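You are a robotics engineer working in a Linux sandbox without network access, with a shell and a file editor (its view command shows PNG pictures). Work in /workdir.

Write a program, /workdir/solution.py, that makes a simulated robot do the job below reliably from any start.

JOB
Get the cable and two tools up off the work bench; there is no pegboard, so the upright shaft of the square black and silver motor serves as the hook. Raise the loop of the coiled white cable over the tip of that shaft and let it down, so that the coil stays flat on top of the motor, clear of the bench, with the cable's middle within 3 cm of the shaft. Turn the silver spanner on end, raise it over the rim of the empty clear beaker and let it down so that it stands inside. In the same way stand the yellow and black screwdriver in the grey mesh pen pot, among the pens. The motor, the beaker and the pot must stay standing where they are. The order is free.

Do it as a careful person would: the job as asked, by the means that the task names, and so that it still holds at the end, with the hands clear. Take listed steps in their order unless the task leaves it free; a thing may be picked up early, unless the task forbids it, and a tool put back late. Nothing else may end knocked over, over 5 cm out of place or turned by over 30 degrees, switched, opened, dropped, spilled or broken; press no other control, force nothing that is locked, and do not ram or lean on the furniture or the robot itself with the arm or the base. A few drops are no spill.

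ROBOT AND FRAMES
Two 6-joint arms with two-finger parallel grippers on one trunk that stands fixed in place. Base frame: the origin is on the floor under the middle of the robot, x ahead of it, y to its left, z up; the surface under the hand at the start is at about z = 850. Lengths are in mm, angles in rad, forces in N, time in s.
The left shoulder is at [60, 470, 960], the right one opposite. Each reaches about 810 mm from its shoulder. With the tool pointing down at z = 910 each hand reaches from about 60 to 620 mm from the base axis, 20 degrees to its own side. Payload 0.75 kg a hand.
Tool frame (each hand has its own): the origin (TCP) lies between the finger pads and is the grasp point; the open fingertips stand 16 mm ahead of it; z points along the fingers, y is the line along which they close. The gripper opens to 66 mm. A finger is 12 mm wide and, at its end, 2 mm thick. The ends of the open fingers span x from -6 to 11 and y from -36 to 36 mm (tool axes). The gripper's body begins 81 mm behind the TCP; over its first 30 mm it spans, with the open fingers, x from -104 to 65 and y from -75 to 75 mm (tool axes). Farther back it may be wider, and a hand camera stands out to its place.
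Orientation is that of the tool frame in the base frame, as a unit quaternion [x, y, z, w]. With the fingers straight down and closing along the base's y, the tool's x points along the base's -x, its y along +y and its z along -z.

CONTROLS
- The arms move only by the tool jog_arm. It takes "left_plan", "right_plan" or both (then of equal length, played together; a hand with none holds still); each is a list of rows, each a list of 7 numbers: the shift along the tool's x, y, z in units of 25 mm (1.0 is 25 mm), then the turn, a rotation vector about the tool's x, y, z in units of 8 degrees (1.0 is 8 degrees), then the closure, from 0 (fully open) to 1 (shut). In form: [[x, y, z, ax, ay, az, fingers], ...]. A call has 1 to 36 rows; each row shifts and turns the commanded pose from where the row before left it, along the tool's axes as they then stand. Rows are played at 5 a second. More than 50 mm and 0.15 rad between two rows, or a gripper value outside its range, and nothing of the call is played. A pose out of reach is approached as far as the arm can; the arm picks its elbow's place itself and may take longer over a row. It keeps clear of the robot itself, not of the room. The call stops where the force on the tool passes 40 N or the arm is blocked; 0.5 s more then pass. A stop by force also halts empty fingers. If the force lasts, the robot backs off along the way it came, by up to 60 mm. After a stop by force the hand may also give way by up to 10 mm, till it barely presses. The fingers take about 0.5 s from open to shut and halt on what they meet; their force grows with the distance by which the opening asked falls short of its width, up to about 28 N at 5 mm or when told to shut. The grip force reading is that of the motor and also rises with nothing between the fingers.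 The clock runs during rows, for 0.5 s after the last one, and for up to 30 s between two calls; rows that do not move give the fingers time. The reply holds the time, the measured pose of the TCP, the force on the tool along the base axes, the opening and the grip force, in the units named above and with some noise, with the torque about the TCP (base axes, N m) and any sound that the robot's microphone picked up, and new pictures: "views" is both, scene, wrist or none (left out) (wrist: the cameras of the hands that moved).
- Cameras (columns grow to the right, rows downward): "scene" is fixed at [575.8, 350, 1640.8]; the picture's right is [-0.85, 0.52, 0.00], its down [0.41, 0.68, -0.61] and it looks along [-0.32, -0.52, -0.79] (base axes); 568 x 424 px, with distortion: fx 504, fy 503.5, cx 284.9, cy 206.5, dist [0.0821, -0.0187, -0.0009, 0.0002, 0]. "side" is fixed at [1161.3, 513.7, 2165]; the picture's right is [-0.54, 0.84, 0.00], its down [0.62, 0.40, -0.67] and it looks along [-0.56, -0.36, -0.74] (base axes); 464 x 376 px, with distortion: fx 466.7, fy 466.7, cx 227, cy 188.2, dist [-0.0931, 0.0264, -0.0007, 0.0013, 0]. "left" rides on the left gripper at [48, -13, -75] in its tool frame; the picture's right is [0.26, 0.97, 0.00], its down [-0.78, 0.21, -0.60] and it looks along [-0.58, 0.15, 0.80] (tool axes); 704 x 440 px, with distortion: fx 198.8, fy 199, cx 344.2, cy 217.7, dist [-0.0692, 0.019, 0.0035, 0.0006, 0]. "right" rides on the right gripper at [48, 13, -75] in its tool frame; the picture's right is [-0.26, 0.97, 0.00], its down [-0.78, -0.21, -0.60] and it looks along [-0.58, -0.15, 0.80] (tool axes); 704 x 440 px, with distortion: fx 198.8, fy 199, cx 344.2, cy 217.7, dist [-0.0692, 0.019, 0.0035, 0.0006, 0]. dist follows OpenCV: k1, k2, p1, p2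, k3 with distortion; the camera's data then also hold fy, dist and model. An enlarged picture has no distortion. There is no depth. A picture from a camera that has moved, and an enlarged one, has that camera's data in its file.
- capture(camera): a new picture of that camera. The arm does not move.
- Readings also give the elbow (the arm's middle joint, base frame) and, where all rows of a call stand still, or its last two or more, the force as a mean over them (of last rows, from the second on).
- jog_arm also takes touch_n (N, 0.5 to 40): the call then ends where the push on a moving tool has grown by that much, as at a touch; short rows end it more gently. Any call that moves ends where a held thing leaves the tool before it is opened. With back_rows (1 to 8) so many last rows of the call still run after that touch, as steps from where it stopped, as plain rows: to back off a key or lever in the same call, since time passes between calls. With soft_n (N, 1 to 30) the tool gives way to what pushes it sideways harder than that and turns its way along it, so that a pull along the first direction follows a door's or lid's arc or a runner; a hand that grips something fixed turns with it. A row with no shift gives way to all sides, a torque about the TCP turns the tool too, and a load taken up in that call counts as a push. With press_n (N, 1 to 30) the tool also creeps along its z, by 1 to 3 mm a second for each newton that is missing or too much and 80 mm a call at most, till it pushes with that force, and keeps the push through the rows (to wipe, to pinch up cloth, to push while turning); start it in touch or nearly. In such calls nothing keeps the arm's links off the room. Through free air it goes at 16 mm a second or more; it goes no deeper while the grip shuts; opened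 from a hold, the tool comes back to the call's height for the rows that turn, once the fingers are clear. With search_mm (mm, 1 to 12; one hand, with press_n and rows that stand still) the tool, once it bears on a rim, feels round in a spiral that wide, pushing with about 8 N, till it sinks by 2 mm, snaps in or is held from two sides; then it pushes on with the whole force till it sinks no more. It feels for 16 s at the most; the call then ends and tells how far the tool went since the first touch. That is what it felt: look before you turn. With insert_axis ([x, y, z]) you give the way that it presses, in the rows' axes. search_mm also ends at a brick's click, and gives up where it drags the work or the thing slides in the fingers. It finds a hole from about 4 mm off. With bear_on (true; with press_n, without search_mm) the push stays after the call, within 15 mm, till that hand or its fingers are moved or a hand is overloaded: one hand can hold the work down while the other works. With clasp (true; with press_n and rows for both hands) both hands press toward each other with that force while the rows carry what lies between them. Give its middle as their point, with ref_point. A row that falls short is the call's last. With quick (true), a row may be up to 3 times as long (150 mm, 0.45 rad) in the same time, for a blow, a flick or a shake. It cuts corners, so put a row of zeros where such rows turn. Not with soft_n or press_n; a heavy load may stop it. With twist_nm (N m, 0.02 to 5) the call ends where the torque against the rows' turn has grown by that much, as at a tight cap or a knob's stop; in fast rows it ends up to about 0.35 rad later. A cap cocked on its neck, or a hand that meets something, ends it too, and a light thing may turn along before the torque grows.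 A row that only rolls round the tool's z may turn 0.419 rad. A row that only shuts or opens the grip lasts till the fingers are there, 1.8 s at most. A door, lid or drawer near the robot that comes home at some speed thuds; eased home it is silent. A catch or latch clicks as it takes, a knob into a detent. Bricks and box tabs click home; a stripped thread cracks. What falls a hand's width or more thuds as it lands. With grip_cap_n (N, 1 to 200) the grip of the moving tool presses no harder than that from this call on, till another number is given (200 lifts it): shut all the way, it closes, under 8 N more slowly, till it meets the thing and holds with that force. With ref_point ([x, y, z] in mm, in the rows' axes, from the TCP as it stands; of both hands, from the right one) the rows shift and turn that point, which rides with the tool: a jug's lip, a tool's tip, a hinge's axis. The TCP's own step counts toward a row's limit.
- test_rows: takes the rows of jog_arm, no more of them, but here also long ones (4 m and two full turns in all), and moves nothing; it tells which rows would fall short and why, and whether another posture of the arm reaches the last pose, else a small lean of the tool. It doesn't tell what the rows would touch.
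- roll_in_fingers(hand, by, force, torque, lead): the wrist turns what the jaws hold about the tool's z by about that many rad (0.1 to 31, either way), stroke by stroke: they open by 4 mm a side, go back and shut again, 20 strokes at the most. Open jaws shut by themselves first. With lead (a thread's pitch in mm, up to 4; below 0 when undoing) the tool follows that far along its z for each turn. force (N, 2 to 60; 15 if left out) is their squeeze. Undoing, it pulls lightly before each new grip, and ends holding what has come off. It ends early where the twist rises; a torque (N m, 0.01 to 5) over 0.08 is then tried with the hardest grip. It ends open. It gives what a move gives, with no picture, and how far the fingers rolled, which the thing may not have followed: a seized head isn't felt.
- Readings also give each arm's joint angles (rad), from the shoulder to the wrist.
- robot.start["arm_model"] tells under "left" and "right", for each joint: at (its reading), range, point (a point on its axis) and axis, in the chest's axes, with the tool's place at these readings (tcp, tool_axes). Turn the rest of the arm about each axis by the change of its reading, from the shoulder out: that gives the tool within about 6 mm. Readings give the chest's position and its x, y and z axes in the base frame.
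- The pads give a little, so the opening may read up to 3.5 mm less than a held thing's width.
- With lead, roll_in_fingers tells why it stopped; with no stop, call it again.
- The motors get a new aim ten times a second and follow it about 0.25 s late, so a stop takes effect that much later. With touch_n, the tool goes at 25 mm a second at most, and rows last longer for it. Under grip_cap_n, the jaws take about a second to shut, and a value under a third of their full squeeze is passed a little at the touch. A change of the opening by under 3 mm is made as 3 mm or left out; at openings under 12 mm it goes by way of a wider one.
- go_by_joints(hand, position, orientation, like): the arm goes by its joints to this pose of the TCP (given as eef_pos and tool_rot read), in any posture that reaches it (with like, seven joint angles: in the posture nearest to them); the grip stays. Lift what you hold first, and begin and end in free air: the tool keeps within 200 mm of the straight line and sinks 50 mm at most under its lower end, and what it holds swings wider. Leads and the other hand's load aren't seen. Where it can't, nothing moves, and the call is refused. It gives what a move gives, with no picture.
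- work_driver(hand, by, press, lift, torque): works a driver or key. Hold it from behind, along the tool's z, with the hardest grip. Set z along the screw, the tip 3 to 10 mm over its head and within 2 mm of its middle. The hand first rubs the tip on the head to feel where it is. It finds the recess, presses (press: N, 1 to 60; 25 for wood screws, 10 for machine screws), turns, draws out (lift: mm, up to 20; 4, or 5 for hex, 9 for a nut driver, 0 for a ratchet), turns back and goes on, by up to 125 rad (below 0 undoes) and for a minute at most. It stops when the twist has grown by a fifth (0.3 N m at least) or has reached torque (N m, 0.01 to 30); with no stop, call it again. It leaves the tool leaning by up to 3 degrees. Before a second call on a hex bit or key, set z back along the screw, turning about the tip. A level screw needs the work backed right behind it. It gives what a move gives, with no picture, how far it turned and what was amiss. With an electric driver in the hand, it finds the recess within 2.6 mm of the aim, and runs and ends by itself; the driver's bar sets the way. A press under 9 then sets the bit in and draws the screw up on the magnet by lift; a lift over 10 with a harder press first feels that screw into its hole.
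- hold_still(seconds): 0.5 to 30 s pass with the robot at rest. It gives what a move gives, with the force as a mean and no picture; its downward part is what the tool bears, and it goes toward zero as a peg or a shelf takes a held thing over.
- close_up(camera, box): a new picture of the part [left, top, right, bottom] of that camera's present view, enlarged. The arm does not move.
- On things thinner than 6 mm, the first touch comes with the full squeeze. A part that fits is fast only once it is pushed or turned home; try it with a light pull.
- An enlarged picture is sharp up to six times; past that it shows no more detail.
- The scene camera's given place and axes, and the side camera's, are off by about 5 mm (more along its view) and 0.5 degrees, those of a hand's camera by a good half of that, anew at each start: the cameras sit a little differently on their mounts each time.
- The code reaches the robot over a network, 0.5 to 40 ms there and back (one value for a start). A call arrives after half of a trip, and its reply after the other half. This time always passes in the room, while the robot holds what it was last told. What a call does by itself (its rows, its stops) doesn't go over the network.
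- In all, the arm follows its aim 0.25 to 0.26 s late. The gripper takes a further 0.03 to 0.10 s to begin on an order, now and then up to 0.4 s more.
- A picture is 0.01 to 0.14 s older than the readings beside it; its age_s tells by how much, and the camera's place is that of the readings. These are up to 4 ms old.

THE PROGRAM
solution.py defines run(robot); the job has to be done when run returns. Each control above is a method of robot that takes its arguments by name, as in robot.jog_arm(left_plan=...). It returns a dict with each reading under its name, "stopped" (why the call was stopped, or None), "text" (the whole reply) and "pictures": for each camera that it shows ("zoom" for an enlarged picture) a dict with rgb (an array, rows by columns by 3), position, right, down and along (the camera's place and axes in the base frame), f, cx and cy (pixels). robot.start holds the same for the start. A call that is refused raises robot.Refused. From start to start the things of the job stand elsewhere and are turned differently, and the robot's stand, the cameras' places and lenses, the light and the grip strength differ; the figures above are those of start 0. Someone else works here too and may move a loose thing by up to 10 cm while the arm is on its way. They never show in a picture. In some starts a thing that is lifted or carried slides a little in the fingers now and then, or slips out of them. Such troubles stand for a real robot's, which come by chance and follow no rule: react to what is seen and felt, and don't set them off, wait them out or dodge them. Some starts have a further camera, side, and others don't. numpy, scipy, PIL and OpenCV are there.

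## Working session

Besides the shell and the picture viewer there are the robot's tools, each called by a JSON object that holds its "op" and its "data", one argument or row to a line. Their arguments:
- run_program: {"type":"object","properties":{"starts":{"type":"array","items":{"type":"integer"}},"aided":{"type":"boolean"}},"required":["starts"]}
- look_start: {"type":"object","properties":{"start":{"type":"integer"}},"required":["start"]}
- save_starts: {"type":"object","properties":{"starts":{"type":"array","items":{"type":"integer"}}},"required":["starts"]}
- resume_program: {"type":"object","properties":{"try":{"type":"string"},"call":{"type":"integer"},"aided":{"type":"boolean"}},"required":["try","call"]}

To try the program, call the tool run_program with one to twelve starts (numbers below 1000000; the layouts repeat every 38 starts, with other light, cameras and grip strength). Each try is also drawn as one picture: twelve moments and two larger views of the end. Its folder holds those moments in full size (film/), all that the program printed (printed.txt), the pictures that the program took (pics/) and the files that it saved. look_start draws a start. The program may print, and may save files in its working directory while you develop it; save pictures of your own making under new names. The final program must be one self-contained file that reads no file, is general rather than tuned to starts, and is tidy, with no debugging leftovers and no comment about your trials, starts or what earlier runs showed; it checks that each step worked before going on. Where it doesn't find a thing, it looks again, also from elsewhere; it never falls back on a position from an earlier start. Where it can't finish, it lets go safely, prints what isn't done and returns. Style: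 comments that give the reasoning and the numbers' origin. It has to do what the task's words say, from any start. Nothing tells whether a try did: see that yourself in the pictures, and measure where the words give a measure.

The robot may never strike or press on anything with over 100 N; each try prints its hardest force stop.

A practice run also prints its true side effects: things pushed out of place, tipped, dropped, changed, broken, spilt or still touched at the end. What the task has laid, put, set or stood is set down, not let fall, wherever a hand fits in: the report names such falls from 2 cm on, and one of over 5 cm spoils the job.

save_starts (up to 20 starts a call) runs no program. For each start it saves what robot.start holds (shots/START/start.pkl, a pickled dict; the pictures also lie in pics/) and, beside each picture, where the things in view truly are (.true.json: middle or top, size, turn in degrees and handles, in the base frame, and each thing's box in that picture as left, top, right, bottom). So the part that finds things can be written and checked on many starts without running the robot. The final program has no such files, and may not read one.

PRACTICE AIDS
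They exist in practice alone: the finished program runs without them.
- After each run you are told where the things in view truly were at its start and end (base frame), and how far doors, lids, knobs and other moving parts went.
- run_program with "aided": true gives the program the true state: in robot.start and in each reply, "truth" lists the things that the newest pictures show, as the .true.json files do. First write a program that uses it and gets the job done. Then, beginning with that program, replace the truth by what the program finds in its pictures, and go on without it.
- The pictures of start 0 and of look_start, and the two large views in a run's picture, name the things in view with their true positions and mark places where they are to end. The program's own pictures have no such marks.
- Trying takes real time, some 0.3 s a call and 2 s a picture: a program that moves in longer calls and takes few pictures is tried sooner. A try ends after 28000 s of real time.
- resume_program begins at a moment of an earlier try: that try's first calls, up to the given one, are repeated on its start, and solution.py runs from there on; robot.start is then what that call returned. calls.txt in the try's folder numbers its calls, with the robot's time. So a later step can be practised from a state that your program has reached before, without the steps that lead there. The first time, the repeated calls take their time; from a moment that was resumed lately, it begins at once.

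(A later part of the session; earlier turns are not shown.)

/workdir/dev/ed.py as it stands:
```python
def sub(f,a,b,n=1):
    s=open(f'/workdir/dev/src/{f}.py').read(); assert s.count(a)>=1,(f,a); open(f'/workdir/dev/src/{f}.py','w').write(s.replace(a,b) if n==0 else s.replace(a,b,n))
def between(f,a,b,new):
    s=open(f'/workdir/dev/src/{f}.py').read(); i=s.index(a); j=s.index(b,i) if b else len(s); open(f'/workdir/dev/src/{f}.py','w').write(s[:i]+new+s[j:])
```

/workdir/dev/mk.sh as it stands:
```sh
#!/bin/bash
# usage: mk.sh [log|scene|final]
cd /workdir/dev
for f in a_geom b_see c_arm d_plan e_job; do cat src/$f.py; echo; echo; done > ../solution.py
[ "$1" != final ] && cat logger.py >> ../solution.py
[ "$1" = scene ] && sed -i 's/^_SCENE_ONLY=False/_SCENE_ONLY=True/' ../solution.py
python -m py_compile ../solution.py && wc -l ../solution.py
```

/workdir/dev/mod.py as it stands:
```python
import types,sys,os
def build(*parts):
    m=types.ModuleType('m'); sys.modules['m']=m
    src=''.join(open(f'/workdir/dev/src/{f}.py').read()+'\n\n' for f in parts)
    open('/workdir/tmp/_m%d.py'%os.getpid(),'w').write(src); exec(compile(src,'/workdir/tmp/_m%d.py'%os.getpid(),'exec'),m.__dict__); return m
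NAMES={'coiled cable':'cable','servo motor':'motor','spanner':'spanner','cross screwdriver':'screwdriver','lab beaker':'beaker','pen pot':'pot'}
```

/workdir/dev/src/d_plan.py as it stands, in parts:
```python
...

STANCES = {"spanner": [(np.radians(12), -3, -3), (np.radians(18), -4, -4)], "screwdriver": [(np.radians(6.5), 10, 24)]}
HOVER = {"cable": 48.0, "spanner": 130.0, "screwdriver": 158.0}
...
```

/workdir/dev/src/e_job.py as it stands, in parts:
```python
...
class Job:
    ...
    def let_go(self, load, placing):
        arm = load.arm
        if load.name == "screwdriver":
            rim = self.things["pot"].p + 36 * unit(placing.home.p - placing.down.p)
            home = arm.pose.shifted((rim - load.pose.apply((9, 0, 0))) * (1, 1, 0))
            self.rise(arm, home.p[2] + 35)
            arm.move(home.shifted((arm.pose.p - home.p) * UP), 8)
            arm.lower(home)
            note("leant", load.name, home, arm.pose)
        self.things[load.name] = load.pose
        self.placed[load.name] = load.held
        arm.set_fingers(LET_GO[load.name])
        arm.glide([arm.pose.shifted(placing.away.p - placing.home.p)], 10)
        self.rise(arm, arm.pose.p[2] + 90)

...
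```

View /workdir/tmp/a.png

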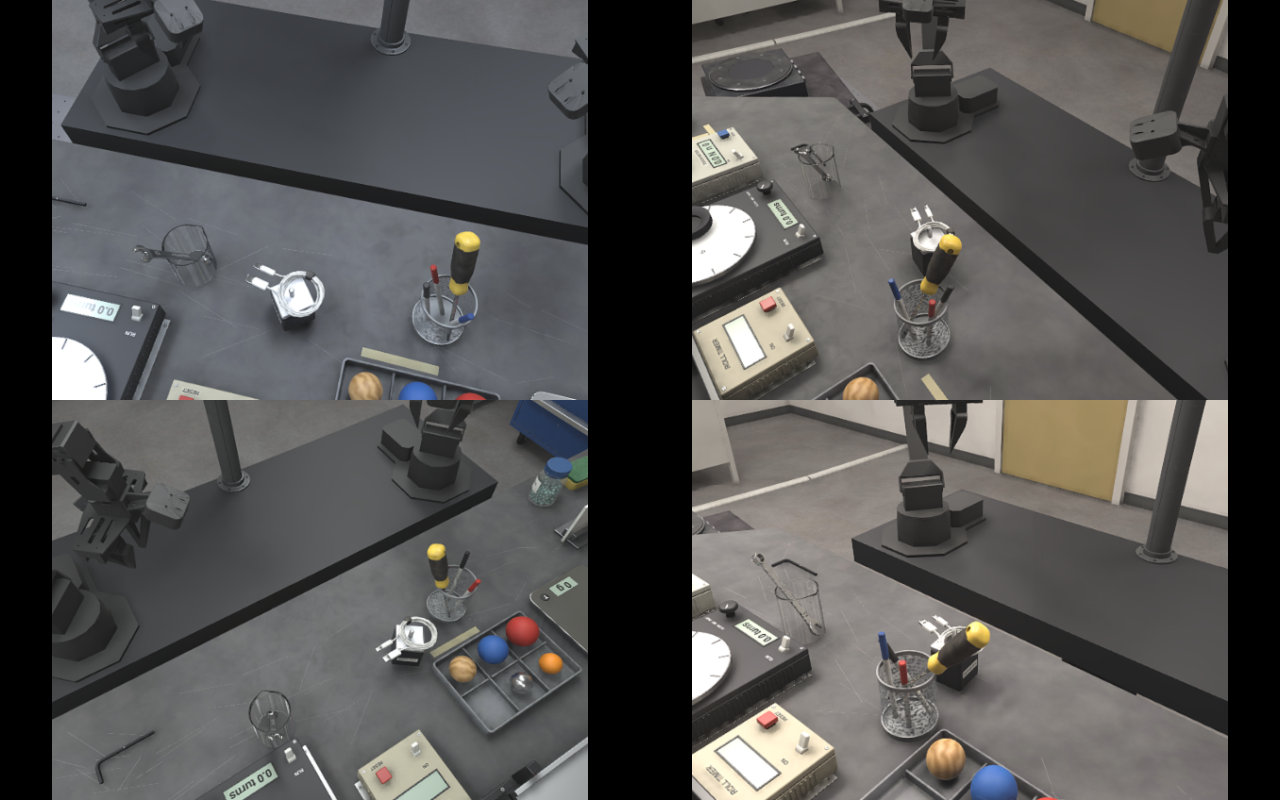

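```bash
cd /workdir/dev; python - <<'E'
from ed import *
sub('d_plan','''[(np.radians(6.5), 10, 24)]''','''[(np.radians(5), 11, 25)]''')
sub('e_job','''home.p[2] + 35)''','''home.p[2] + 55)''')
sub('e_job','''self.things["pot"].p + 36 *''','''self.things["pot"].p + 34 *''')
E
python lg.py 014_start7 0 200 | grep -B8 -A3 'stopped' | cut -c1-220; python lg.py 014_start11 0 50 q | cut -c1-220 | head -12;  python lg.py 014_start37 0 50 q | cut -c1-220 | head -12; python lg.py 014_start13 0 60 q l | grep -v "cable\b.*locate" | grep motor | cut -c1-200
```

```text
     # hover spanner 0.44 0.66 <345 -362 854 az90 el0> <346 -368 854 az90 el0> P <347 -410 915 az90 el0>  TRUE [ 350 -356  854] -91
67 t105 r 3  d29 c0.36 [ 347.8 -401.9  885.8] w 42.0 F [1.3 2.  7.7] 
68 t109 r 16 P d0 c0.36 [ 348.7 -402.3  869.5] w 42.0 F [2.  0.6 7.2] 
69 t111 r 6 P d0 c0.36 [ 349.  -402.5  866.2] w 42.3 F [ 4.2  1.1 15.5] 
70 t113 r 6 P d0 c0.36 [ 348.9 -402.5  866.2] w 42.0 F [ 1.2  0.  14.5] 
     # down spanner 0.20 <346 -409 866 az90 el0> <347 -408 866 az90 el0>  TRUE [ 350 -356  854] -91
71 capture right
     # hover spanner 0.40 0.59 <345 -362 854 az90 el0> <345 -362 854 az91 el0> P <347 -408 866 az90 el0>  TRUE [ 350 -356  854] -91
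72 t114 r 6 P d0 c1.00 [ 345.9 -402.2  866.3] w 19.7 F [-5.8 -0.8 -1.7] stopped in row 1 (right hand): the force on the tool passed its limit 
73 t115 r 5  d0 c1.00 [ 345.9 -402.2  866.3] w 15.7 F [2.5 0.5 1.6] 
     # shut spanner 15.70 <344 -408 866 az90 el0>  TRUE [ 349 -356  854] -92
74 t118 r 11  d130 c1.00 [ 343.9 -402.3  986.4] w 15.7 F [  2.5  -0.2 -10.5] 
     # lookout cable True <289 -10 856 az-86 el0> [[0.92 <308 -22 856 az-91 el0>] [0.83 <304 -21 856 az-86 el0>] [0.61 <314 -23 856 az-98 el0>]] P <371 -72 1024 az-36 el-32>  TRUE [295 -26 857] -90
     # hover cable 0.74 0.83 <289 -10 856 az-91 el0> <302 -2 856 az-87 el0> P <313 9 915 az-41 el-32>  TRUE [345 -28 857] -92
     # down cable 3.52 <312 10 867 az-37 el-31> <313 12 871 az-37 el-31>  TRUE [373 -30 857] -95
     # hover cable 0.43 0.61 <289 -10 856 az-87 el0> <344 -13 856 az-92 el0> P <313 12 867 az-37 el-31>  TRUE [373 -30 857] -95
     # print Setback: the cable is not between the fingers. 
     # lookout cable True <370 -18 856 az-94 el0> [[1.00 <381 -17 856 az-95 el0>] [0.93 <377 -18 856 az-90 el0>] [0.70 <387 -17 856 az-103 el0>]] P <328 -79 1025 az-124 el-24>  TRUE [373 -31 857] -95
     # hover cable 1.03 1.00 <370 -18 856 az-95 el0> <363 -10 856 az-95 el0> P <343 -5 912 az-126 el-23>  TRUE [373 -31 857] -95
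     # down cable 1.64 <343 -4 867 az-125 el-24> <342 -2 869 az-125 el-23>  TRUE [373 -31 857] -95
     # hover cable 0.73 0.72 <370 -18 856 az-95 el0> <364 -18 856 az-93 el0> P <342 -2 867 az-125 el-23>  TRUE [373 -31 857] -95
     # shut cable 11.10 <350 -4 867 az-125 el-24>  TRUE [374 -36 858] -98
     # sight cable 1.05 1.78 2 <522 -71 978 az-105 el0> <523 -78 982 az-107 el-1> <520 -80 850 az32 el0> [P P] False <498 -53 990 az-135 el-24>  TRUE [515 -94 978] -106
     # lookout cable True <273 19 856 az-88 el0> [[1.01 <265 14 856 az-89 el0>] [0.88 <260 13 856 az-84 el0>] [0.80 <270 13 856 az-95 el0>]] P <266 2 1026 az-118 el0>  TRUE [275   3 857] -90
     # hover cable 0.85 0.83 <273 19 856 az-89 el0> <277 21 856 az-90 el0> P <246 35 919 az-119 el0>  TRUE [270  30 857] -90
     # down cable 6.60 <248 35 866 az-120 el0> <247 36 873 az-120 el0>  TRUE [261  84 857] -86
     # hover cable 0.49 0.61 <273 19 856 az-90 el0> <263 90 856 az-88 el0> P <247 36 866 az-120 el0>  TRUE [261  84 857] -86
     # print Setback: the cable is not between the fingers. 
     # lookout cable True <257 97 856 az-84 el0> [[0.90 <253 86 856 az-87 el0>] [0.80 <248 86 856 az-82 el0>] [0.64 <258 87 856 az-93 el0>]] P <224 29 1024 az-114 el-24>  TRUE [260  81 857] -86
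     # hover cable 0.91 1.00 <257 97 856 az-87 el0> <263 96 856 az-89 el0> P <229 110 922 az-117 el-24>  TRUE [260  81 857] -86
     # down cable -2.26 <229 108 867 az-119 el-24> <230 109 865 az-119 el-24>  TRUE [260  81 857] -86
     # hover cable 0.56 0.72 <257 97 856 az-89 el0> <264 98 856 az-87 el0> P <230 109 867 az-119 el-24>  TRUE [260  81 857] -86
     # shut cable 12.00 <223 107 868 az-119 el-24>  TRUE [250  76 859] -97
     # sight cable 1.22 1.67 2 <357 -54 982 az-105 el0> <357 -47 990 az-109 el-1> <356 -62 850 az80 el0> [P P] False <333 -36 993 az-135 el-24>  TRUE [347 -64 986] -113
     # locate motor scene False 0.82 1.00 <494 15 850 az50 el0> motor  TRUE [498   6 897] 51
     # locate motor side False 0.84 1.00 <494 9 850 az50 el0> motor  TRUE [498   6 897] 51
     # locate motor scene False 0.82 1.00 <494 15 850 az50 el0> motor  TRUE [498   6 897] 51
     # locate motor side False 0.84 1.00 <494 9 850 az50 el0> motor  TRUE [498   6 897] 51
     # locate motor scene False 0.82 1.00 <494 15 850 az51 el0> motor  TRUE [498   6 897] 51
     # locate motor side False 0.84 1.00 <494 9 850 az50 el0> motor  TRUE [498   6 897] 51
     # locate motor scene False 0.82 1.00 <494 15 850 az51 el0> motor  TRUE [498   6 897] 51
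     # locate motor side False 0.84 1.00 <494 9 850 az50 el0> motor  TRUE [498   6 897] 51
     # locate motor scene True 0.81 1.00 <494 15 850 az51 el0> motor  TRUE [498   6 897] 51
     # locate motor side True 0.83 1.00 <494 9 850 az50 el0> motor  TRUE [498   6 897] 51
     # locate motor scene False 0.81 1.00 <494 16 850 az50 el0> motor  TRUE [498   6 897] 51
     # locate motor side False 0.83 1.00 <494 9 850 az50 el0> motor  TRUE [498   6 897] 51
     # locate motor scene False 0.81 1.00 <494 16 850 az50 el0> motor  TRUE [498   6 897] 51
     # locate motor side False 0.83 1.00 <494 9 850 az50 el0> motor  TRUE [498   6 897] 51
     # locate motor scene False 0.81 1.00 <494 16 850 az50 el0> motor  TRUE [498   6 897] 51
     # locate motor side False 0.83 1.00 <494 9 850 az50 el0> motor  TRUE [498   6 897] 51
     # locate motor scene False 0.81 1.00 <494 16 850 az50 el0> motor  TRUE [498   6 897] 51
     # locate motor side False 0.83 1.00 <494 9 850 az50 el0> motor  TRUE [498   6 897] 51
     # locate motor scene True 0.94 1.00 <494 15 850 az50 el0> motor  TRUE [498   6 897] 51
     # locate motor side True 0.94 1.00 <494 10 850 az52 el0> motor  TRUE [498   6 897] 51
     # locate motor scene False 0.94 1.00 <495 14 850 az50 el0> motor  TRUE [498   6 897] 51
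     # locate motor side False 0.94 1.00 <495 11 850 az51 el0> motor  TRUE [498   6 897] 51
     # locate motor scene False 0.94 1.00 <495 14 850 az50 el0> motor  TRUE [498   6 897] 51
     # locate motor side False 0.94 1.00 <495 11 850 az51 el0> motor  TRUE [498   6 897] 51
     # locate motor scene False 0.94 1.00 <494 15 850 az50 el0> motor  TRUE [498   6 897] 51
     # locate motor side False 0.94 1.00 <494 11 850 az51 el0> motor  TRUE [498   6 897] 51
     # locate motor scene False 0.94 1.00 <494 15 850 az50 el0> motor  TRUE [498   6 897] 51
     # locate motor side False 0.94 1.00 <494 11 850 az51 el0> motor  TRUE [498   6 897] 51
     # locate motor scene True 0.81 1.00 <494 16 850 az50 el0> motor  TRUE [498   6 897] 51
     # locate motor side True 0.85 1.00 <494 9 850 az50 el0> motor  TRUE [498   6 897] 51
     # locate motor scene False 0.81 1.00 <494 16 850 az50 el0> motor  TRUE [498   6 897] 51
     # locate motor side False 0.85 1.00 <495 10 850 az50 el0> motor  TRUE [498   6 897] 51
     # locate motor scene False 0.81 1.00 <494 16 850 az50 el0> motor  TRUE [498   6 897] 51
     # locate motor side False 0.85 1.00 <495 10 850 az50 el0> motor  TRUE [498   6 897] 51
     # locate motor scene False 0.81 1.00 <494 16 850 az50 el0> motor  TRUE [498   6 897] 51
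     # locate motor side False 0.85 1.00 <494 9 850 az50 el0> motor  TRUE [498   6 897] 51
     # locate motor scene False 0.81 1.00 <494 16 850 az50 el0> motor  TRUE [498   6 897] 51
     # locate motor side False 0.85 1.00 <494 9 850 az50 el0> motor  TRUE [498   6 897] 51
     # locate motor scene True 0.21 1.00 <492 16 850 az39 el0> motor  TRUE [459  70 897] 53
     # locate motor side True 0.05 0.25 <489 8 850 az48 el0> motor  TRUE [459  70 897] 53
     # locate motor scene False 0.39 0.44 <454 81 850 az55 el0> motor  TRUE [459  70 897] 53
     # locate motor side False 0.63 0.61 <456 74 850 az49 el0> motor  TRUE [459  70 897] 53
     # locate motor scene True 0.41 1.00 <454 79 850 az51 el0> motor  TRUE [459  70 897] 53
     # locate motor side True 0.38 0.39 <456 76 850 az46 el0> motor  TRUE [459  70 897] 53
     # locate motor scene True 0.56 1.00 <453 82 850 az54 el0> motor  TRUE [459  70 897] 54
     # locate motor side True 0.21 0.28 <456 77 850 az45 el0> motor  TRUE [459  70 897] 54
     # locate motor scene False 0.56 1.00 <453 82 850 az55 el0> motor  TRUE [459  70 897] 54
     # locate motor side False 0.27 0.39 <462 88 850 az58 el0> motor  TRUE [459  70 897] 54
     # locate motor scene False 0.56 1.00 <453 82 850 az56 el0> motor  TRUE [459  70 897] 54
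     # locate motor side False 0.26 0.39 <462 88 850 az57 el0> motor  TRUE [459  70 897] 54
```

```bash
cd /workdir/dev; ./mk.sh scene; grep -n '^ORDER\|^_SCENE' ../solution.py
```

```text
1322 ../solution.py
880:ORDER = ("cable", "spanner", "screwdriver")
1287:_SCENE_ONLY=True
```

{"op": "run_program", "data": {
  "starts": [16,17,19,20,23,28,29,30,35,33],
  "aided": true
}}

```text
start 16: the program ran to its end; ended at 242 s after 139 calls; force stops 0; side effects: none; picture: runs/015_start16/film.png
truly, at the start (base frame, mm): coiled cable middle [414.0, -55.0, 857.0], turned -90.0 degrees; servo motor middle [509.0, -15.0, 897.0], turned -18.0 degrees; spanner middle [354.0, -214.0, 854.0], turned -76.0 degrees; beaker top [495.0, -218.0, 854.0], turned 69.0 degrees; cross screwdriver middle [312.0, 303.0, 865.0], turned 88.0 degrees; pen pot top [415.0, 110.0, 854.0], turned 152.0 degrees; ballpoint pen middle [391.0, 96.0, 924.0], turned 151.0 degrees; ballpoint pen middle [414.0, 138.0, 924.0], turned 152.0 degrees; ballpoint pen middle [440.0, 97.0, 924.0], turned 152.0 degrees; pen pot middle [415.0, 110.0, 899.0], turned 152.0 degrees; lab beaker middle [494.0, -220.0, 897.0], turned 69.0 degrees; turntable switch middle [572.0, -180.0, 905.0], turned to -25.0 degrees (shut -25.0, open 25.0); wooden ball middle [533.0, 149.0, 879.0], turned -90.0 degrees; blue ball middle [533.0, 225.0, 882.0], turned -90.0 degrees; speed dial middle [578.0, -330.0, 910.0], turned to -50.0 degrees (shut -50.0, open 50.0); hex key middle [341.0, -450.0, 853.0], turned -90.0 degrees
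truly, at the end (base frame, mm): coiled cable middle [502.0, -13.0, 927.0], turned -165.0 degrees; servo motor middle [510.0, -14.0, 897.0], turned -17.0 degrees; spanner middle [511.0, -226.0, 929.0], turned 155.0 degrees; beaker top [495.0, -218.0, 854.0], turned 69.0 degrees; cross screwdriver middle [425.0, 78.0, 956.0], turned 128.0 degrees; pen pot top [417.0, 108.0, 854.0], turned 151.0 degrees; ballpoint pen middle [416.0, 136.0, 924.0], turned 151.0 degrees; hex key middle [341.0, -450.0, 853.0], turned -90.0 degrees; ballpoint pen middle [392.0, 94.0, 924.0], turned 150.0 degrees; pen pot middle [417.0, 108.0, 899.0], turned 151.0 degrees; ballpoint pen middle [441.0, 94.0, 924.0], turned 151.0 degrees; lab beaker middle [494.0, -219.0, 897.0], turned 69.0 degrees; red ball middle [533.0, 301.0, 884.0], turned -90.0 degrees; blue ball middle [533.0, 225.0, 882.0], turned -90.0 degrees; speed dial middle [578.0, -330.0, 910.0], turned to -50.0 degrees (shut -50.0, open 50.0); wooden ball middle [533.0, 149.0, 879.0], turned -90.0 degrees
truly, parts that move: turntable switch turns from -25 (shut) to 25 (open) degrees: -25 at the start, -25 to -25 on the way, -25 at the end; speed dial turns from -50 (shut) to 50 (open) degrees: -50 at the start, -50 to -50 on the way, -50 at the end; reset button slides from 0 (shut) to 4 (open) mm: -0 at the start, -0 to -0 on the way, -0 at the end; roll timer switch turns from -25 (shut) to 25 (open) degrees: -25 at the start, -25 to -25 on the way, -25 at the end; touch meter switch turns from -25 (shut) to 25 (open) degrees: 25 at the start, 25 to 25 on the way, 25 at the end; turntable platter turns from 0 (shut) to 360 (open) degrees: 0 at the start, 0 to 0 on the way, 0 at the end; grey bench drawer slides from 0 (shut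) to 330 (open) mm: 0 at the start, 0 to 0 on the way, 0 at the end
Setback: the cable is not between the fingers.
The cable is in its place at the motor.
The spanner is in its place at the beaker.
The screwdriver is in its place at the pot.

start 17: the program ran to its end; ended at 212 s after 118 calls; force stops 0; side effects: none; picture: runs/015_start17/film.png
truly, at the start (base frame, mm): coiled cable middle [327.0, 19.0, 857.0], turned -90.0 degrees; servo motor middle [489.0, -64.0, 897.0], turned -68.0 degrees; spanner middle [341.0, -223.0, 854.0], turned 103.0 degrees; beaker top [458.0, -329.0, 854.0], turned 42.0 degrees; cross screwdriver middle [430.0, 319.0, 865.0], turned -137.0 degrees; pen pot top [407.0, 146.0, 854.0], turned -147.0 degrees; ballpoint pen middle [382.0, 159.0, 924.0], turned -147.0 degrees; ballpoint pen middle [408.0, 118.0, 924.0], turned -148.0 degrees; ballpoint pen middle [431.0, 161.0, 924.0], turned -147.0 degrees; pen pot middle [407.0, 146.0, 899.0], turned -147.0 degrees; turntable switch middle [522.0, -180.0, 905.0], turned to -25.0 degrees (shut -25.0, open 25.0); lab beaker middle [457.0, -330.0, 897.0], turned 42.0 degrees; speed dial middle [528.0, -330.0, 910.0], turned to -50.0 degrees (shut -50.0, open 50.0); wooden ball middle [587.0, 149.0, 879.0], turned -90.0 degrees; reset button middle [630.0, -65.0, 899.0], slid to -0.0 (shut 0.0, open 4.0); hex key middle [395.0, -450.0, 853.0], turned -90.0 degrees
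truly, at the end (base frame, mm): coiled cable middle [490.0, -70.0, 927.0], turned -90.0 degrees; servo motor middle [489.0, -64.0, 897.0], turned -68.0 degrees; spanner middle [476.0, -331.0, 930.0], turned -5.0 degrees; beaker top [458.0, -329.0, 854.0], turned 42.0 degrees; cross screwdriver middle [402.0, 179.0, 956.0], turned -98.0 degrees; pen pot top [407.0, 146.0, 854.0], turned -147.0 degrees; ballpoint pen middle [382.0, 158.0, 924.0], turned -147.0 degrees; ballpoint pen middle [431.0, 161.0, 924.0], turned -147.0 degrees; ballpoint pen middle [408.0, 118.0, 924.0], turned -148.0 degrees; lab beaker middle [456.0, -330.0, 897.0], turned 42.0 degrees; pen pot middle [407.0, 146.0, 899.0], turned -147.0 degrees; hex key middle [395.0, -450.0, 853.0], turned -90.0 degrees; speed dial middle [528.0, -330.0, 910.0], turned to -50.0 degrees (shut -50.0, open 50.0); turntable switch middle [522.0, -180.0, 905.0], turned to -25.0 degrees (shut -25.0, open 25.0); jar lid middle [290.0, 680.0, 949.0], turned -90.0 degrees; touch meter switch middle [533.0, -472.0, 910.0], turned to 25.0 degrees (shut -25.0, open 25.0)
truly, parts that move: turntable switch turns from -25 (shut) to 25 (open) degrees: -25 at the start, -25 to -25 on the way, -25 at the end; speed dial turns from -50 (shut) to 50 (open) degrees: -50 at the start, -50 to -50 on the way, -50 at the end; reset button slides from 0 (shut) to 4 (open) mm: -0 at the start, -0 to -0 on the way, -0 at the end; roll timer switch turns from -25 (shut) to 25 (open) degrees: -25 at the start, -25 to -25 on the way, -25 at the end; touch meter switch turns from -25 (shut) to 25 (open) degrees: 25 at the start, 25 to 25 on the way, 25 at the end; grey bench drawer slides from 0 (shut) to 330 (open) mm: 0 at the start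, 0 to 0 on the way, 0 at the end; bench scale tare button slides from 0 (shut) to 2 (open) mm: -0 at the start, -0 to -0 on the way, -0 at the end; turntable platter turns from 0 (shut) to 360 (open) degrees: 0 at the start, 0 to 0 on the way, 0 at the end
The cable is in its place at the motor.
The spanner is in its place at the beaker.
The screwdriver is in its place at the pot.

start 19: the program ran to its end; ended at 236 s after 121 calls; force stops 0; side effects: none; picture: runs/015_start19/film.png
truly, at the start (base frame, mm): coiled cable middle [326.0, 82.0, 857.0], turned -90.0 degrees; servo motor middle [419.0, -61.0, 897.0], turned -139.0 degrees; spanner middle [264.0, -194.0, 854.0], turned -66.0 degrees; beaker top [413.0, -322.0, 854.0], turned -123.0 degrees; cross screwdriver middle [310.0, 224.0, 865.0], turned -27.0 degrees; pen pot top [449.0, 69.0, 854.0], turned 164.0 degrees; ballpoint pen middle [429.0, 50.0, 924.0], turned 164.0 degrees; ballpoint pen middle [442.0, 96.0, 924.0], turned 165.0 degrees; lab beaker middle [414.0, -321.0, 897.0], turned -123.0 degrees; turntable switch middle [522.0, -230.0, 905.0], turned to -25.0 degrees (shut -25.0, open 25.0); ballpoint pen middle [476.0, 61.0, 924.0], turned 164.0 degrees; pen pot middle [449.0, 69.0, 899.0], turned 164.0 degrees; speed dial middle [528.0, -380.0, 910.0], turned to -50.0 degrees (shut -50.0, open 50.0); reset button middle [630.0, -115.0, 899.0], slid to -0.0 (shut 0.0, open 4.0); wooden ball middle [552.0, 135.0, 879.0], turned -90.0 degrees; roll timer switch middle [623.0, -45.0, 900.0], turned to -25.0 degrees (shut -25.0, open 25.0)
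truly, at the end (base frame, mm): coiled cable middle [421.0, -72.0, 927.0], turned -93.0 degrees; servo motor middle [419.0, -61.0, 897.0], turned -139.0 degrees; spanner middle [432.0, -319.0, 930.0], turned 2.0 degrees; cross screwdriver middle [427.0, 99.0, 949.0], turned -54.0 degrees; pen pot top [450.0, 70.0, 854.0], turned 165.0 degrees; lab beaker middle [413.0, -321.0, 897.0], turned -123.0 degrees; hex key middle [360.0, -464.0, 853.0], turned -90.0 degrees; jar lid middle [290.0, 630.0, 949.0], turned -90.0 degrees; ballpoint pen middle [438.0, 68.0, 914.0], turned 154.0 degrees; turntable switch middle [522.0, -230.0, 905.0], turned to -25.0 degrees (shut -25.0, open 25.0); speed dial middle [528.0, -380.0, 910.0], turned to -50.0 degrees (shut -50.0, open 50.0); ballpoint pen middle [455.0, 57.0, 915.0], turned 155.0 degrees; bead jar middle [290.0, 630.0, 901.0], turned -90.0 degrees; pen pot middle [450.0, 70.0, 899.0], turned 165.0 degrees; ballpoint pen middle [473.0, 55.0, 921.0], turned -172.0 degrees; bench scale tare button middle [514.0, 395.0, 869.0], slid to -0.0 (shut 0.0, open 2.0)
truly, parts that move: turntable switch turns from -25 (shut) to 25 (open) degrees: -25 at the start, -25 to -25 on the way, -25 at the end; speed dial turns from -50 (shut) to 50 (open) degrees: -50 at the start, -50 to -50 on the way, -50 at the end; reset button slides from 0 (shut) to 4 (open) mm: -0 at the start, -0 to -0 on the way, -0 at the end; roll timer switch turns from -25 (shut) to 25 (open) degrees: -25 at the start, -25 to -25 on the way, -25 at the end; grey bench drawer slides from 0 (shut) to 330 (open) mm: 0 at the start, 0 to 0 on the way, 0 at the end; touch meter switch turns from -25 (shut) to 25 (open) degrees: 25 at the start, 25 to 25 on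 the way, 25 at the end; turntable platter turns from 0 (shut) to 360 (open) degrees: 0 at the start, 0 to 0 on the way, 0 at the end; zero button slides from 0 (shut) to 4 (open) mm: -0 at the start, -0 to -0 on the way, -0 at the end
The cable is in its place at the motor.
The spanner is in its place at the beaker.
The screwdriver is in its place at the pot.

start 20: the program ran to its end; ended at 229 s after 128 calls; force stops 0; side effects: none; picture: runs/015_start20/film.png
truly, at the start (base frame, mm): coiled cable middle [248.0, -17.0, 857.0], turned -90.0 degrees; servo motor middle [448.0, -68.0, 897.0], turned -83.0 degrees; spanner middle [287.0, -201.0, 854.0], turned 102.0 degrees; beaker top [424.0, -195.0, 854.0], turned -81.0 degrees; cross screwdriver middle [326.0, 207.0, 865.0], turned 20.0 degrees; pen pot top [387.0, 45.0, 854.0], turned -69.0 degrees; lab beaker middle [424.0, -193.0, 897.0], turned -81.0 degrees; ballpoint pen middle [377.0, 71.0, 924.0], turned -69.0 degrees; ballpoint pen middle [369.0, 23.0, 924.0], turned -69.0 degrees; ballpoint pen middle [415.0, 40.0, 924.0], turned -70.0 degrees; pen pot middle [387.0, 45.0, 899.0], turned -69.0 degrees; turntable switch middle [522.0, -180.0, 905.0], turned to -25.0 degrees (shut -25.0, open 25.0); speed dial middle [528.0, -330.0, 910.0], turned to -50.0 degrees (shut -50.0, open 50.0); wooden ball middle [499.0, 149.0, 879.0], turned -90.0 degrees; blue ball middle [499.0, 225.0, 882.0], turned -90.0 degrees; hex key middle [307.0, -450.0, 853.0], turned -90.0 degrees
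truly, at the end (base frame, mm): coiled cable middle [434.0, -70.0, 927.0], turned -149.0 degrees; servo motor middle [448.0, -68.0, 897.0], turned -83.0 degrees; spanner middle [440.0, -206.0, 930.0], turned -44.0 degrees; beaker top [424.0, -195.0, 854.0], turned -82.0 degrees; cross screwdriver middle [379.0, 2.0, 949.0], turned 44.0 degrees; pen pot top [392.0, 33.0, 854.0], turned -64.0 degrees; hex key middle [307.0, -450.0, 853.0], turned -90.0 degrees; lab beaker middle [424.0, -193.0, 897.0], turned -82.0 degrees; ballpoint pen middle [380.0, 58.0, 924.0], turned -64.0 degrees; ballpoint pen middle [375.0, 26.0, 920.0], turned 38.0 degrees; red ball middle [499.0, 301.0, 884.0], turned -90.0 degrees; blue ball middle [499.0, 225.0, 882.0], turned -90.0 degrees; ballpoint pen middle [421.0, 31.0, 924.0], turned -67.0 degrees; pen pot middle [392.0, 33.0, 899.0], turned -64.0 degrees; speed dial middle [528.0, -330.0, 910.0], turned to -50.0 degrees (shut -50.0, open 50.0); wooden ball middle [499.0, 149.0, 879.0], turned -90.0 degrees
truly, parts that move: turntable switch turns from -25 (shut) to 25 (open) degrees: -25 at the start, -25 to -25 on the way, -25 at the end; speed dial turns from -50 (shut) to 50 (open) degrees: -50 at the start, -50 to -50 on the way, -50 at the end; reset button slides from 0 (shut) to 4 (open) mm: -0 at the start, -0 to -0 on the way, -0 at the end; roll timer switch turns from -25 (shut) to 25 (open) degrees: -25 at the start, -25 to -25 on the way, -25 at the end; grey bench drawer slides from 0 (shut) to 330 (open) mm: 0 at the start, 0 to 0 on the way, 0 at the end; turntable platter turns from 0 (shut) to 360 (open) degrees: 0 at the start, 0 to 0 on the way, 0 at the end; touch meter switch turns from -25 (shut) to 25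 (open) degrees: 25 at the start, 25 to 25 on the way, 25 at the end
The cable is in its place at the motor.
The spanner is in its place at the beaker.
The screwdriver is in its place at the pot.

start 23: the program ran to its end; ended at 256 s after 137 calls; force stops 0; side effects: none; picture: runs/015_start23/film.png
truly, at the start (base frame, mm): coiled cable middle [319.0, 0.0, 857.0], turned -90.0 degrees; servo motor middle [416.0, -72.0, 897.0], turned 43.0 degrees; spanner middle [274.0, -292.0, 854.0], turned 111.0 degrees; beaker top [383.0, -344.0, 854.0], turned 93.0 degrees; cross screwdriver middle [308.0, 333.0, 865.0], turned -107.0 degrees; pen pot top [426.0, 207.0, 854.0], turned 121.0 degrees; ballpoint pen middle [398.0, 207.0, 924.0], turned 120.0 degrees; ballpoint pen middle [440.0, 183.0, 924.0], turned 121.0 degrees; ballpoint pen middle [440.0, 232.0, 924.0], turned 121.0 degrees; pen pot middle [426.0, 207.0, 899.0], turned 121.0 degrees; lab beaker middle [383.0, -346.0, 897.0], turned 93.0 degrees; turntable switch middle [522.0, -230.0, 905.0], turned to -25.0 degrees (shut -25.0, open 25.0); wooden ball middle [552.0, 145.0, 879.0], turned -90.0 degrees; blue ball middle [552.0, 221.0, 882.0], turned -90.0 degrees; red ball middle [552.0, 297.0, 884.0], turned -90.0 degrees; ball tray middle [590.0, 221.0, 863.0], turned -90.0 degrees
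truly, at the end (base frame, mm): coiled cable middle [428.0, -52.0, 927.0], turned 103.0 degrees; servo motor middle [416.0, -72.0, 897.0], turned 43.0 degrees; spanner middle [400.0, -352.0, 930.0], turned -26.0 degrees; beaker top [383.0, -344.0, 854.0], turned 93.0 degrees; cross screwdriver middle [397.0, 217.0, 950.0], turned 13.0 degrees; pen pot top [426.0, 207.0, 854.0], turned 121.0 degrees; ballpoint pen middle [405.0, 202.0, 921.0], turned 158.0 degrees; lab beaker middle [383.0, -346.0, 897.0], turned 93.0 degrees; ballpoint pen middle [440.0, 232.0, 924.0], turned 120.0 degrees; ballpoint pen middle [440.0, 183.0, 924.0], turned 121.0 degrees; pen pot middle [426.0, 207.0, 899.0], turned 121.0 degrees; hex key middle [360.0, -454.0, 853.0], turned -90.0 degrees; jar lid middle [290.0, 630.0, 949.0], turned -90.0 degrees; turntable switch middle [522.0, -230.0, 905.0], turned to -25.0 degrees (shut -25.0, open 25.0); bead jar middle [290.0, 630.0, 901.0], turned -90.0 degrees; speed dial middle [528.0, -380.0, 910.0], turned to -50.0 degrees (shut -50.0, open 50.0)
truly, parts that move: turntable switch turns from -25 (shut) to 25 (open) degrees: -25 at the start, -25 to -25 on the way, -25 at the end; speed dial turns from -50 (shut) to 50 (open) degrees: -50 at the start, -50 to -50 on the way, -50 at the end; reset button slides from 0 (shut) to 4 (open) mm: -0 at the start, -0 to -0 on the way, -0 at the end; roll timer switch turns from -25 (shut) to 25 (open) degrees: -25 at the start, -25 to -25 on the way, -25 at the end; grey bench drawer slides from 0 (shut) to 330 (open) mm: 0 at the start, 0 to 0 on the way, 0 at the end; turntable platter turns from 0 (shut) to 360 (open) degrees: 0 at the start, 0 to 0 on the way, 0 at the end; touch meter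 switch turns from -25 (shut) to 25 (open) degrees: 25 at the start, 25 to 25 on the way, 25 at the end; zero button slides from 0 (shut) to 4 (open) mm: -0 at the start, -0 to -0 on the way, -0 at the end
Setback: the cable is no longer under the hand.
The cable is in its place at the motor.
The spanner is in its place at the beaker.
The screwdriver is in its place at the pot.

start 28: the program ran to its end; ended at 220 s after 122 calls; force stops 0; side effects: none; picture: runs/015_start28/film.png
truly, at the start (base frame, mm): coiled cable middle [252.0, -6.0, 857.0], turned -90.0 degrees; servo motor middle [500.0, -141.0, 897.0], turned 152.0 degrees; spanner middle [249.0, -312.0, 854.0], turned 85.0 degrees; beaker top [407.0, -244.0, 854.0], turned 100.0 degrees; cross screwdriver middle [325.0, 178.0, 865.0], turned -17.0 degrees; pen pot top [355.0, -65.0, 854.0], turned 11.0 degrees; ballpoint pen middle [364.0, -39.0, 924.0], turned 11.0 degrees; ballpoint pen middle [327.0, -71.0, 924.0], turned 11.0 degrees; ballpoint pen middle [374.0, -86.0, 924.0], turned 12.0 degrees; pen pot middle [355.0, -65.0, 899.0], turned 11.0 degrees; wooden ball middle [487.0, 99.0, 879.0], turned -90.0 degrees; lab beaker middle [407.0, -246.0, 897.0], turned 100.0 degrees; blue ball middle [487.0, 175.0, 882.0], turned -90.0 degrees; red ball middle [487.0, 251.0, 884.0], turned -90.0 degrees; ball tray middle [525.0, 175.0, 863.0], turned -90.0 degrees; turntable switch middle [522.0, -230.0, 905.0], turned to -25.0 degrees (shut -25.0, open 25.0)
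truly, at the end (base frame, mm): coiled cable middle [500.0, -128.0, 927.0], turned 99.0 degrees; servo motor middle [500.0, -141.0, 897.0], turned 152.0 degrees; spanner middle [425.0, -248.0, 930.0], turned -15.0 degrees; beaker top [406.0, -244.0, 854.0], turned 100.0 degrees; cross screwdriver middle [331.0, -71.0, 943.0], turned -74.0 degrees; pen pot top [347.0, -82.0, 854.0], turned 9.0 degrees; lab beaker middle [407.0, -246.0, 897.0], turned 100.0 degrees; ballpoint pen middle [346.0, -91.0, 921.0], turned -6.0 degrees; ballpoint pen middle [371.0, -87.0, 921.0], turned 17.0 degrees; ballpoint pen middle [353.0, -72.0, 914.0], turned -92.0 degrees; hex key middle [295.0, -500.0, 853.0], turned -90.0 degrees; pen pot middle [347.0, -82.0, 899.0], turned 9.0 degrees; jar lid middle [290.0, 630.0, 949.0], turned -90.0 degrees; red ball middle [487.0, 251.0, 884.0], turned -90.0 degrees; blue ball middle [487.0, 175.0, 882.0], turned -90.0 degrees; turntable switch middle [522.0, -230.0, 905.0], turned to -25.0 degrees (shut -25.0, open 25.0)
truly, parts that move: turntable switch turns from -25 (shut) to 25 (open) degrees: -25 at the start, -25 to -25 on the way, -25 at the end; speed dial turns from -50 (shut) to 50 (open) degrees: -50 at the start, -50 to -50 on the way, -50 at the end; reset button slides from 0 (shut) to 4 (open) mm: -0 at the start, -0 to -0 on the way, -0 at the end; roll timer switch turns from -25 (shut) to 25 (open) degrees: -25 at the start, -25 to -25 on the way, -25 at the end; turntable platter turns from 0 (shut) to 360 (open) degrees: 0 at the start, 0 to 0 on the way, 0 at the end
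The cable is in its place at the motor.
The spanner is in its place at the beaker.
The screwdriver is in its place at the pot.

start 29: the program ran to its end; ended at 240 s after 124 calls; force stops 0; side effects: none; picture: runs/015_start29/film.png
truly, at the start (base frame, mm): coiled cable middle [339.0, 128.0, 857.0], turned -90.0 degrees; servo motor middle [530.0, -89.0, 897.0], turned -131.0 degrees; spanner middle [298.0, -114.0, 854.0], turned 98.0 degrees; beaker top [453.0, -321.0, 854.0], turned -60.0 degrees; cross screwdriver middle [338.0, 332.0, 865.0], turned 7.0 degrees; pen pot top [440.0, 216.0, 854.0], turned -92.0 degrees; ballpoint pen middle [415.0, 203.0, 924.0], turned -92.0 degrees; ballpoint pen middle [463.0, 201.0, 924.0], turned -93.0 degrees; ballpoint pen middle [441.0, 244.0, 924.0], turned -92.0 degrees; pen pot middle [440.0, 216.0, 899.0], turned -92.0 degrees; turntable switch middle [522.0, -230.0, 905.0], turned to -25.0 degrees (shut -25.0, open 25.0); lab beaker middle [452.0, -320.0, 897.0], turned -60.0 degrees; wooden ball middle [552.0, 144.0, 879.0], turned -90.0 degrees; blue ball middle [552.0, 220.0, 882.0], turned -90.0 degrees; red ball middle [552.0, 296.0, 884.0], turned -90.0 degrees; roll timer switch middle [623.0, -45.0, 900.0], turned to -25.0 degrees (shut -25.0, open 25.0)
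truly, at the end (base frame, mm): coiled cable middle [526.0, -97.0, 927.0], turned -105.0 degrees; servo motor middle [530.0, -89.0, 897.0], turned -131.0 degrees; spanner middle [466.0, -334.0, 929.0], turned 129.0 degrees; beaker top [455.0, -319.0, 854.0], turned -61.0 degrees; cross screwdriver middle [423.0, 206.0, 947.0], turned -40.0 degrees; pen pot top [441.0, 214.0, 854.0], turned -92.0 degrees; ballpoint pen middle [420.0, 211.0, 924.0], turned -75.0 degrees; ballpoint pen middle [448.0, 240.0, 924.0], turned -91.0 degrees; lab beaker middle [454.0, -317.0, 897.0], turned -61.0 degrees; hex key middle [360.0, -455.0, 853.0], turned -90.0 degrees; ballpoint pen middle [466.0, 199.0, 924.0], turned -98.0 degrees; pen pot middle [441.0, 214.0, 899.0], turned -92.0 degrees; jar lid middle [290.0, 630.0, 949.0], turned -90.0 degrees; turntable switch middle [522.0, -230.0, 905.0], turned to -25.0 degrees (shut -25.0, open 25.0); speed dial middle [528.0, -380.0, 910.0], turned to -50.0 degrees (shut -50.0, open 50.0); bead jar middle [290.0, 630.0, 901.0], turned -90.0 degrees
truly, parts that move: turntable switch turns from -25 (shut) to 25 (open) degrees: -25 at the start, -25 to -25 on the way, -25 at the end; roll timer switch turns from -25 (shut) to 25 (open) degrees: -25 at the start, -25 to -25 on the way, -25 at the end; reset button slides from 0 (shut) to 4 (open) mm: -0 at the start, -0 to -0 on the way, -0 at the end; speed dial turns from -50 (shut) to 50 (open) degrees: -50 at the start, -50 to -50 on the way, -50 at the end; grey bench drawer slides from 0 (shut) to 330 (open) mm: 0 at the start, 0 to 0 on the way, 0 at the end; turntable platter turns from 0 (shut) to 360 (open) degrees: 0 at the start, 0 to 0 on the way, 0 at the end; touch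 meter switch turns from -25 (shut) to 25 (open) degrees: 25 at the start, 25 to 25 on the way, 25 at the end
The cable is in its place at the motor.
The spanner is in its place at the beaker.
The screwdriver is in its place at the pot.

start 30: the program ran to its end; ended at 264 s after 140 calls; force stops 0; side effects: pot pen tipped; picture: runs/015_start30/film.png
truly, at the start (base frame, mm): coiled cable middle [470.0, -169.0, 857.0], turned -90.0 degrees; servo motor middle [558.0, -197.0, 897.0], turned -39.0 degrees; spanner middle [350.0, -302.0, 854.0], turned -176.0 degrees; beaker top [407.0, -428.0, 854.0], turned 153.0 degrees; cross screwdriver middle [384.0, 111.0, 865.0], turned -10.0 degrees; pen pot top [423.0, -24.0, 854.0], turned -70.0 degrees; ballpoint pen middle [414.0, 2.0, 924.0], turned -70.0 degrees; ballpoint pen middle [405.0, -46.0, 924.0], turned -70.0 degrees; ballpoint pen middle [450.0, -30.0, 924.0], turned -71.0 degrees; pen pot middle [423.0, -24.0, 899.0], turned -70.0 degrees; lab beaker middle [409.0, -429.0, 897.0], turned 153.0 degrees; blue ball middle [552.0, 51.0, 882.0], turned -90.0 degrees; wooden ball middle [552.0, -25.0, 879.0], turned -90.0 degrees; red ball middle [552.0, 127.0, 884.0], turned -90.0 degrees; turntable switch middle [522.0, -280.0, 905.0], turned to -25.0 degrees (shut -25.0, open 25.0); ball tray middle [590.0, 52.0, 863.0], turned -90.0 degrees
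truly, at the end (base frame, mm): coiled cable middle [557.0, -205.0, 927.0], turned -91.0 degrees; servo motor middle [559.0, -198.0, 897.0], turned -40.0 degrees; spanner middle [453.0, -466.0, 854.0], turned -87.0 degrees; beaker top [392.0, -449.0, 854.0], turned 157.0 degrees; cross screwdriver middle [411.0, -46.0, 944.0], turned -12.0 degrees; pen pot top [432.0, -33.0, 854.0], turned -68.0 degrees; jar lid middle [290.0, 580.0, 949.0], turned -90.0 degrees; lab beaker middle [394.0, -449.0, 897.0], turned 157.0 degrees; bead jar middle [290.0, 580.0, 901.0], turned -90.0 degrees; turntable switch middle [522.0, -280.0, 905.0], turned to -25.0 degrees (shut -25.0, open 25.0); ballpoint pen middle [418.0, -28.0, 928.0], turned -82.0 degrees; chequered calibration board middle [420.0, 580.0, 913.0], turned -90.0 degrees; ballpoint pen middle [421.0, -7.0, 924.0], turned -68.0 degrees; speed dial middle [528.0, -430.0, 910.0], turned to -50.0 degrees (shut -50.0, open 50.0); ballpoint pen middle [460.0, -37.0, 924.0], turned -68.0 degrees; pen pot middle [432.0, -33.0, 899.0], turned -68.0 degrees
truly, parts that move: turntable switch turns from -25 (shut) to 25 (open) degrees: -25 at the start, -25 to -25 on the way, -25 at the end; speed dial turns from -50 (shut) to 50 (open) degrees: -50 at the start, -50 to -50 on the way, -50 at the end; bench scale tare button slides from 0 (shut) to 2 (open) mm: -0 at the start, -0 to -0 on the way, -0 at the end; reset button slides from 0 (shut) to 4 (open) mm: -0 at the start, -0 to -0 on the way, -0 at the end; roll timer switch turns from -25 (shut) to 25 (open) degrees: -25 at the start, -25 to -25 on the way, -25 at the end; turntable platter turns from 0 (shut) to 360 (open) degrees: 0 at the start, 0 to 0 on the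 way, 0 at the end; touch meter switch turns from -25 (shut) to 25 (open) degrees: 25 at the start, 25 to 25 on the way, 25 at the end; zero button slides from 0 (shut) to 4 (open) mm: -0 at the start, -0 to -0 on the way, -0 at the end
Setback: the right arm was stopped in row 6 (right hand): the held thing left the tool; the commanded pose is now the measured one.
The cable is in its place at the motor.
The spanner is in its place at the beaker.
The screwdriver is in its place at the pot.

start 35: the program ran to its end; ended at 224 s after 116 calls; force stops 0; side effects: none; picture: runs/015_start35/film.png
truly, at the start (base frame, mm): coiled cable middle [303.0, -69.0, 857.0], turned -90.0 degrees; servo motor middle [471.0, -84.0, 897.0], turned 147.0 degrees; spanner middle [305.0, -264.0, 854.0], turned 88.0 degrees; beaker top [411.0, -189.0, 854.0], turned -144.0 degrees; cross screwdriver middle [354.0, 205.0, 865.0], turned 23.0 degrees; pen pot top [346.0, 49.0, 854.0], turned 100.0 degrees; ballpoint pen middle [320.0, 59.0, 924.0], turned 99.0 degrees; ballpoint pen middle [367.0, 67.0, 924.0], turned 100.0 degrees; ballpoint pen middle [351.0, 21.0, 924.0], turned 100.0 degrees; lab beaker middle [412.0, -188.0, 897.0], turned -144.0 degrees; pen pot middle [346.0, 49.0, 899.0], turned 100.0 degrees; turntable switch middle [572.0, -230.0, 905.0], turned to -25.0 degrees (shut -25.0, open 25.0); wooden ball middle [519.0, 99.0, 879.0], turned -90.0 degrees; blue ball middle [519.0, 175.0, 882.0], turned -90.0 degrees; speed dial middle [578.0, -380.0, 910.0], turned to -50.0 degrees (shut -50.0, open 50.0); red ball middle [519.0, 251.0, 884.0], turned -90.0 degrees
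truly, at the end (base frame, mm): coiled cable middle [461.0, -69.0, 927.0], turned 151.0 degrees; servo motor middle [471.0, -84.0, 897.0], turned 147.0 degrees; spanner middle [425.0, -202.0, 929.0], turned 139.0 degrees; cross screwdriver middle [379.0, 58.0, 949.0], turned -105.0 degrees; pen pot top [346.0, 49.0, 854.0], turned 100.0 degrees; ballpoint pen middle [320.0, 59.0, 924.0], turned 99.0 degrees; lab beaker middle [412.0, -188.0, 897.0], turned -144.0 degrees; ballpoint pen middle [347.0, 56.0, 914.0], turned 96.0 degrees; hex key middle [327.0, -500.0, 853.0], turned -90.0 degrees; ballpoint pen middle [362.0, 32.0, 918.0], turned 104.0 degrees; pen pot middle [346.0, 49.0, 899.0], turned 100.0 degrees; red ball middle [519.0, 251.0, 884.0], turned -90.0 degrees; blue ball middle [519.0, 175.0, 882.0], turned -90.0 degrees
truly, parts that move: turntable switch turns from -25 (shut) to 25 (open) degrees: -25 at the start, -25 to -25 on the way, -25 at the end; speed dial turns from -50 (shut) to 50 (open) degrees: -50 at the start, -50 to -50 on the way, -50 at the end; reset button slides from 0 (shut) to 4 (open) mm: -0 at the start, -0 to -0 on the way, -0 at the end; roll timer switch turns from -25 (shut) to 25 (open) degrees: -25 at the start, -25 to -25 on the way, -25 at the end; grey bench drawer slides from 0 (shut) to 330 (open) mm: 0 at the start, 0 to 0 on the way, 0 at the end; touch meter switch turns from -25 (shut) to 25 (open) degrees: 25 at the start, 25 to 25 on the way, 25 at the end; zero button slides from 0 (shut) to 4 (open) mm: -0 at the start, -0 to -0 on the way, -0 at the end; turntable platter turns from 0 (shut) to 360 (open) degrees: 0 at the start, 0 to 0 on the way, 0 at the end
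The cable is in its place at the motor.
The spanner is in its place at the beaker.
The screwdriver is in its place at the pot.

start 33: the program ran to its end; ended at 257 s after 145 calls; force stops 0; side effects: none; picture: runs/015_start33/film.png
truly, at the start (base frame, mm): coiled cable middle [401.0, 43.0, 857.0], turned -90.0 degrees; servo motor middle [453.0, -123.0, 897.0], turned -176.0 degrees; spanner middle [276.0, -332.0, 854.0], turned -87.0 degrees; beaker top [386.0, -296.0, 854.0], turned 32.0 degrees; cross screwdriver middle [257.0, 189.0, 865.0], turned 89.0 degrees; pen pot top [382.0, 161.0, 854.0], turned 178.0 degrees; ballpoint pen middle [367.0, 137.0, 924.0], turned 178.0 degrees; ballpoint pen middle [369.0, 186.0, 924.0], turned 179.0 degrees; lab beaker middle [384.0, -297.0, 897.0], turned 32.0 degrees; ballpoint pen middle [410.0, 160.0, 924.0], turned 178.0 degrees; pen pot middle [382.0, 161.0, 899.0], turned 178.0 degrees; turntable switch middle [522.0, -230.0, 905.0], turned to -25.0 degrees (shut -25.0, open 25.0); speed dial middle [528.0, -380.0, 910.0], turned to -50.0 degrees (shut -50.0, open 50.0); wooden ball middle [505.0, 99.0, 879.0], turned -90.0 degrees; blue ball middle [505.0, 175.0, 882.0], turned -90.0 degrees; red ball middle [505.0, 251.0, 884.0], turned -90.0 degrees
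truly, at the end (base frame, mm): coiled cable middle [445.0, -130.0, 927.0], turned -105.0 degrees; servo motor middle [453.0, -123.0, 897.0], turned -176.0 degrees; spanner middle [390.0, -279.0, 929.0], turned -102.0 degrees; beaker top [386.0, -297.0, 854.0], turned 32.0 degrees; cross screwdriver middle [367.0, 177.0, 943.0], turned 2.0 degrees; pen pot top [385.0, 164.0, 854.0], turned 178.0 degrees; lab beaker middle [384.0, -298.0, 897.0], turned 32.0 degrees; ballpoint pen middle [371.0, 140.0, 924.0], turned 178.0 degrees; ballpoint pen middle [379.0, 160.0, 914.0], turned 175.0 degrees; ballpoint pen middle [413.0, 164.0, 924.0], turned 178.0 degrees; pen pot middle [385.0, 164.0, 899.0], turned 178.0 degrees; hex key middle [313.0, -500.0, 853.0], turned -90.0 degrees; jar lid middle [290.0, 630.0, 949.0], turned -90.0 degrees; red ball middle [505.0, 251.0, 884.0], turned -90.0 degrees; turntable switch middle [522.0, -230.0, 905.0], turned to -25.0 degrees (shut -25.0, open 25.0); speed dial middle [528.0, -380.0, 910.0], turned to -50.0 degrees (shut -50.0, open 50.0)
truly, parts that move: turntable switch turns from -25 (shut) to 25 (open) degrees: -25 at the start, -25 to -25 on the way, -25 at the end; speed dial turns from -50 (shut) to 50 (open) degrees: -50 at the start, -50 to -50 on the way, -50 at the end; reset button slides from 0 (shut) to 4 (open) mm: -0 at the start, -0 to -0 on the way, -0 at the end; roll timer switch turns from -25 (shut) to 25 (open) degrees: -25 at the start, -25 to -25 on the way, -25 at the end; grey bench drawer slides from 0 (shut) to 330 (open) mm: 0 at the start, 0 to 0 on the way, 0 at the end; turntable platter turns from 0 (shut) to 360 (open) degrees: 0 at the start, 0 to 0 on the way, 0 at the end; touch meter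 switch turns from -25 (shut) to 25 (open) degrees: 25 at the start, 25 to 25 on the way, 25 at the end; zero button slides from 0 (shut) to 4 (open) mm: -0 at the start, -0 to -0 on the way, -0 at the end
Setback: the right arm was stopped in row 16 (right hand): the held thing left the tool; the commanded pose is now the measured one.
The cable is in its place at the motor.
The spanner is in its place at the beaker.
The screwdriver is in its place at the pot.
```

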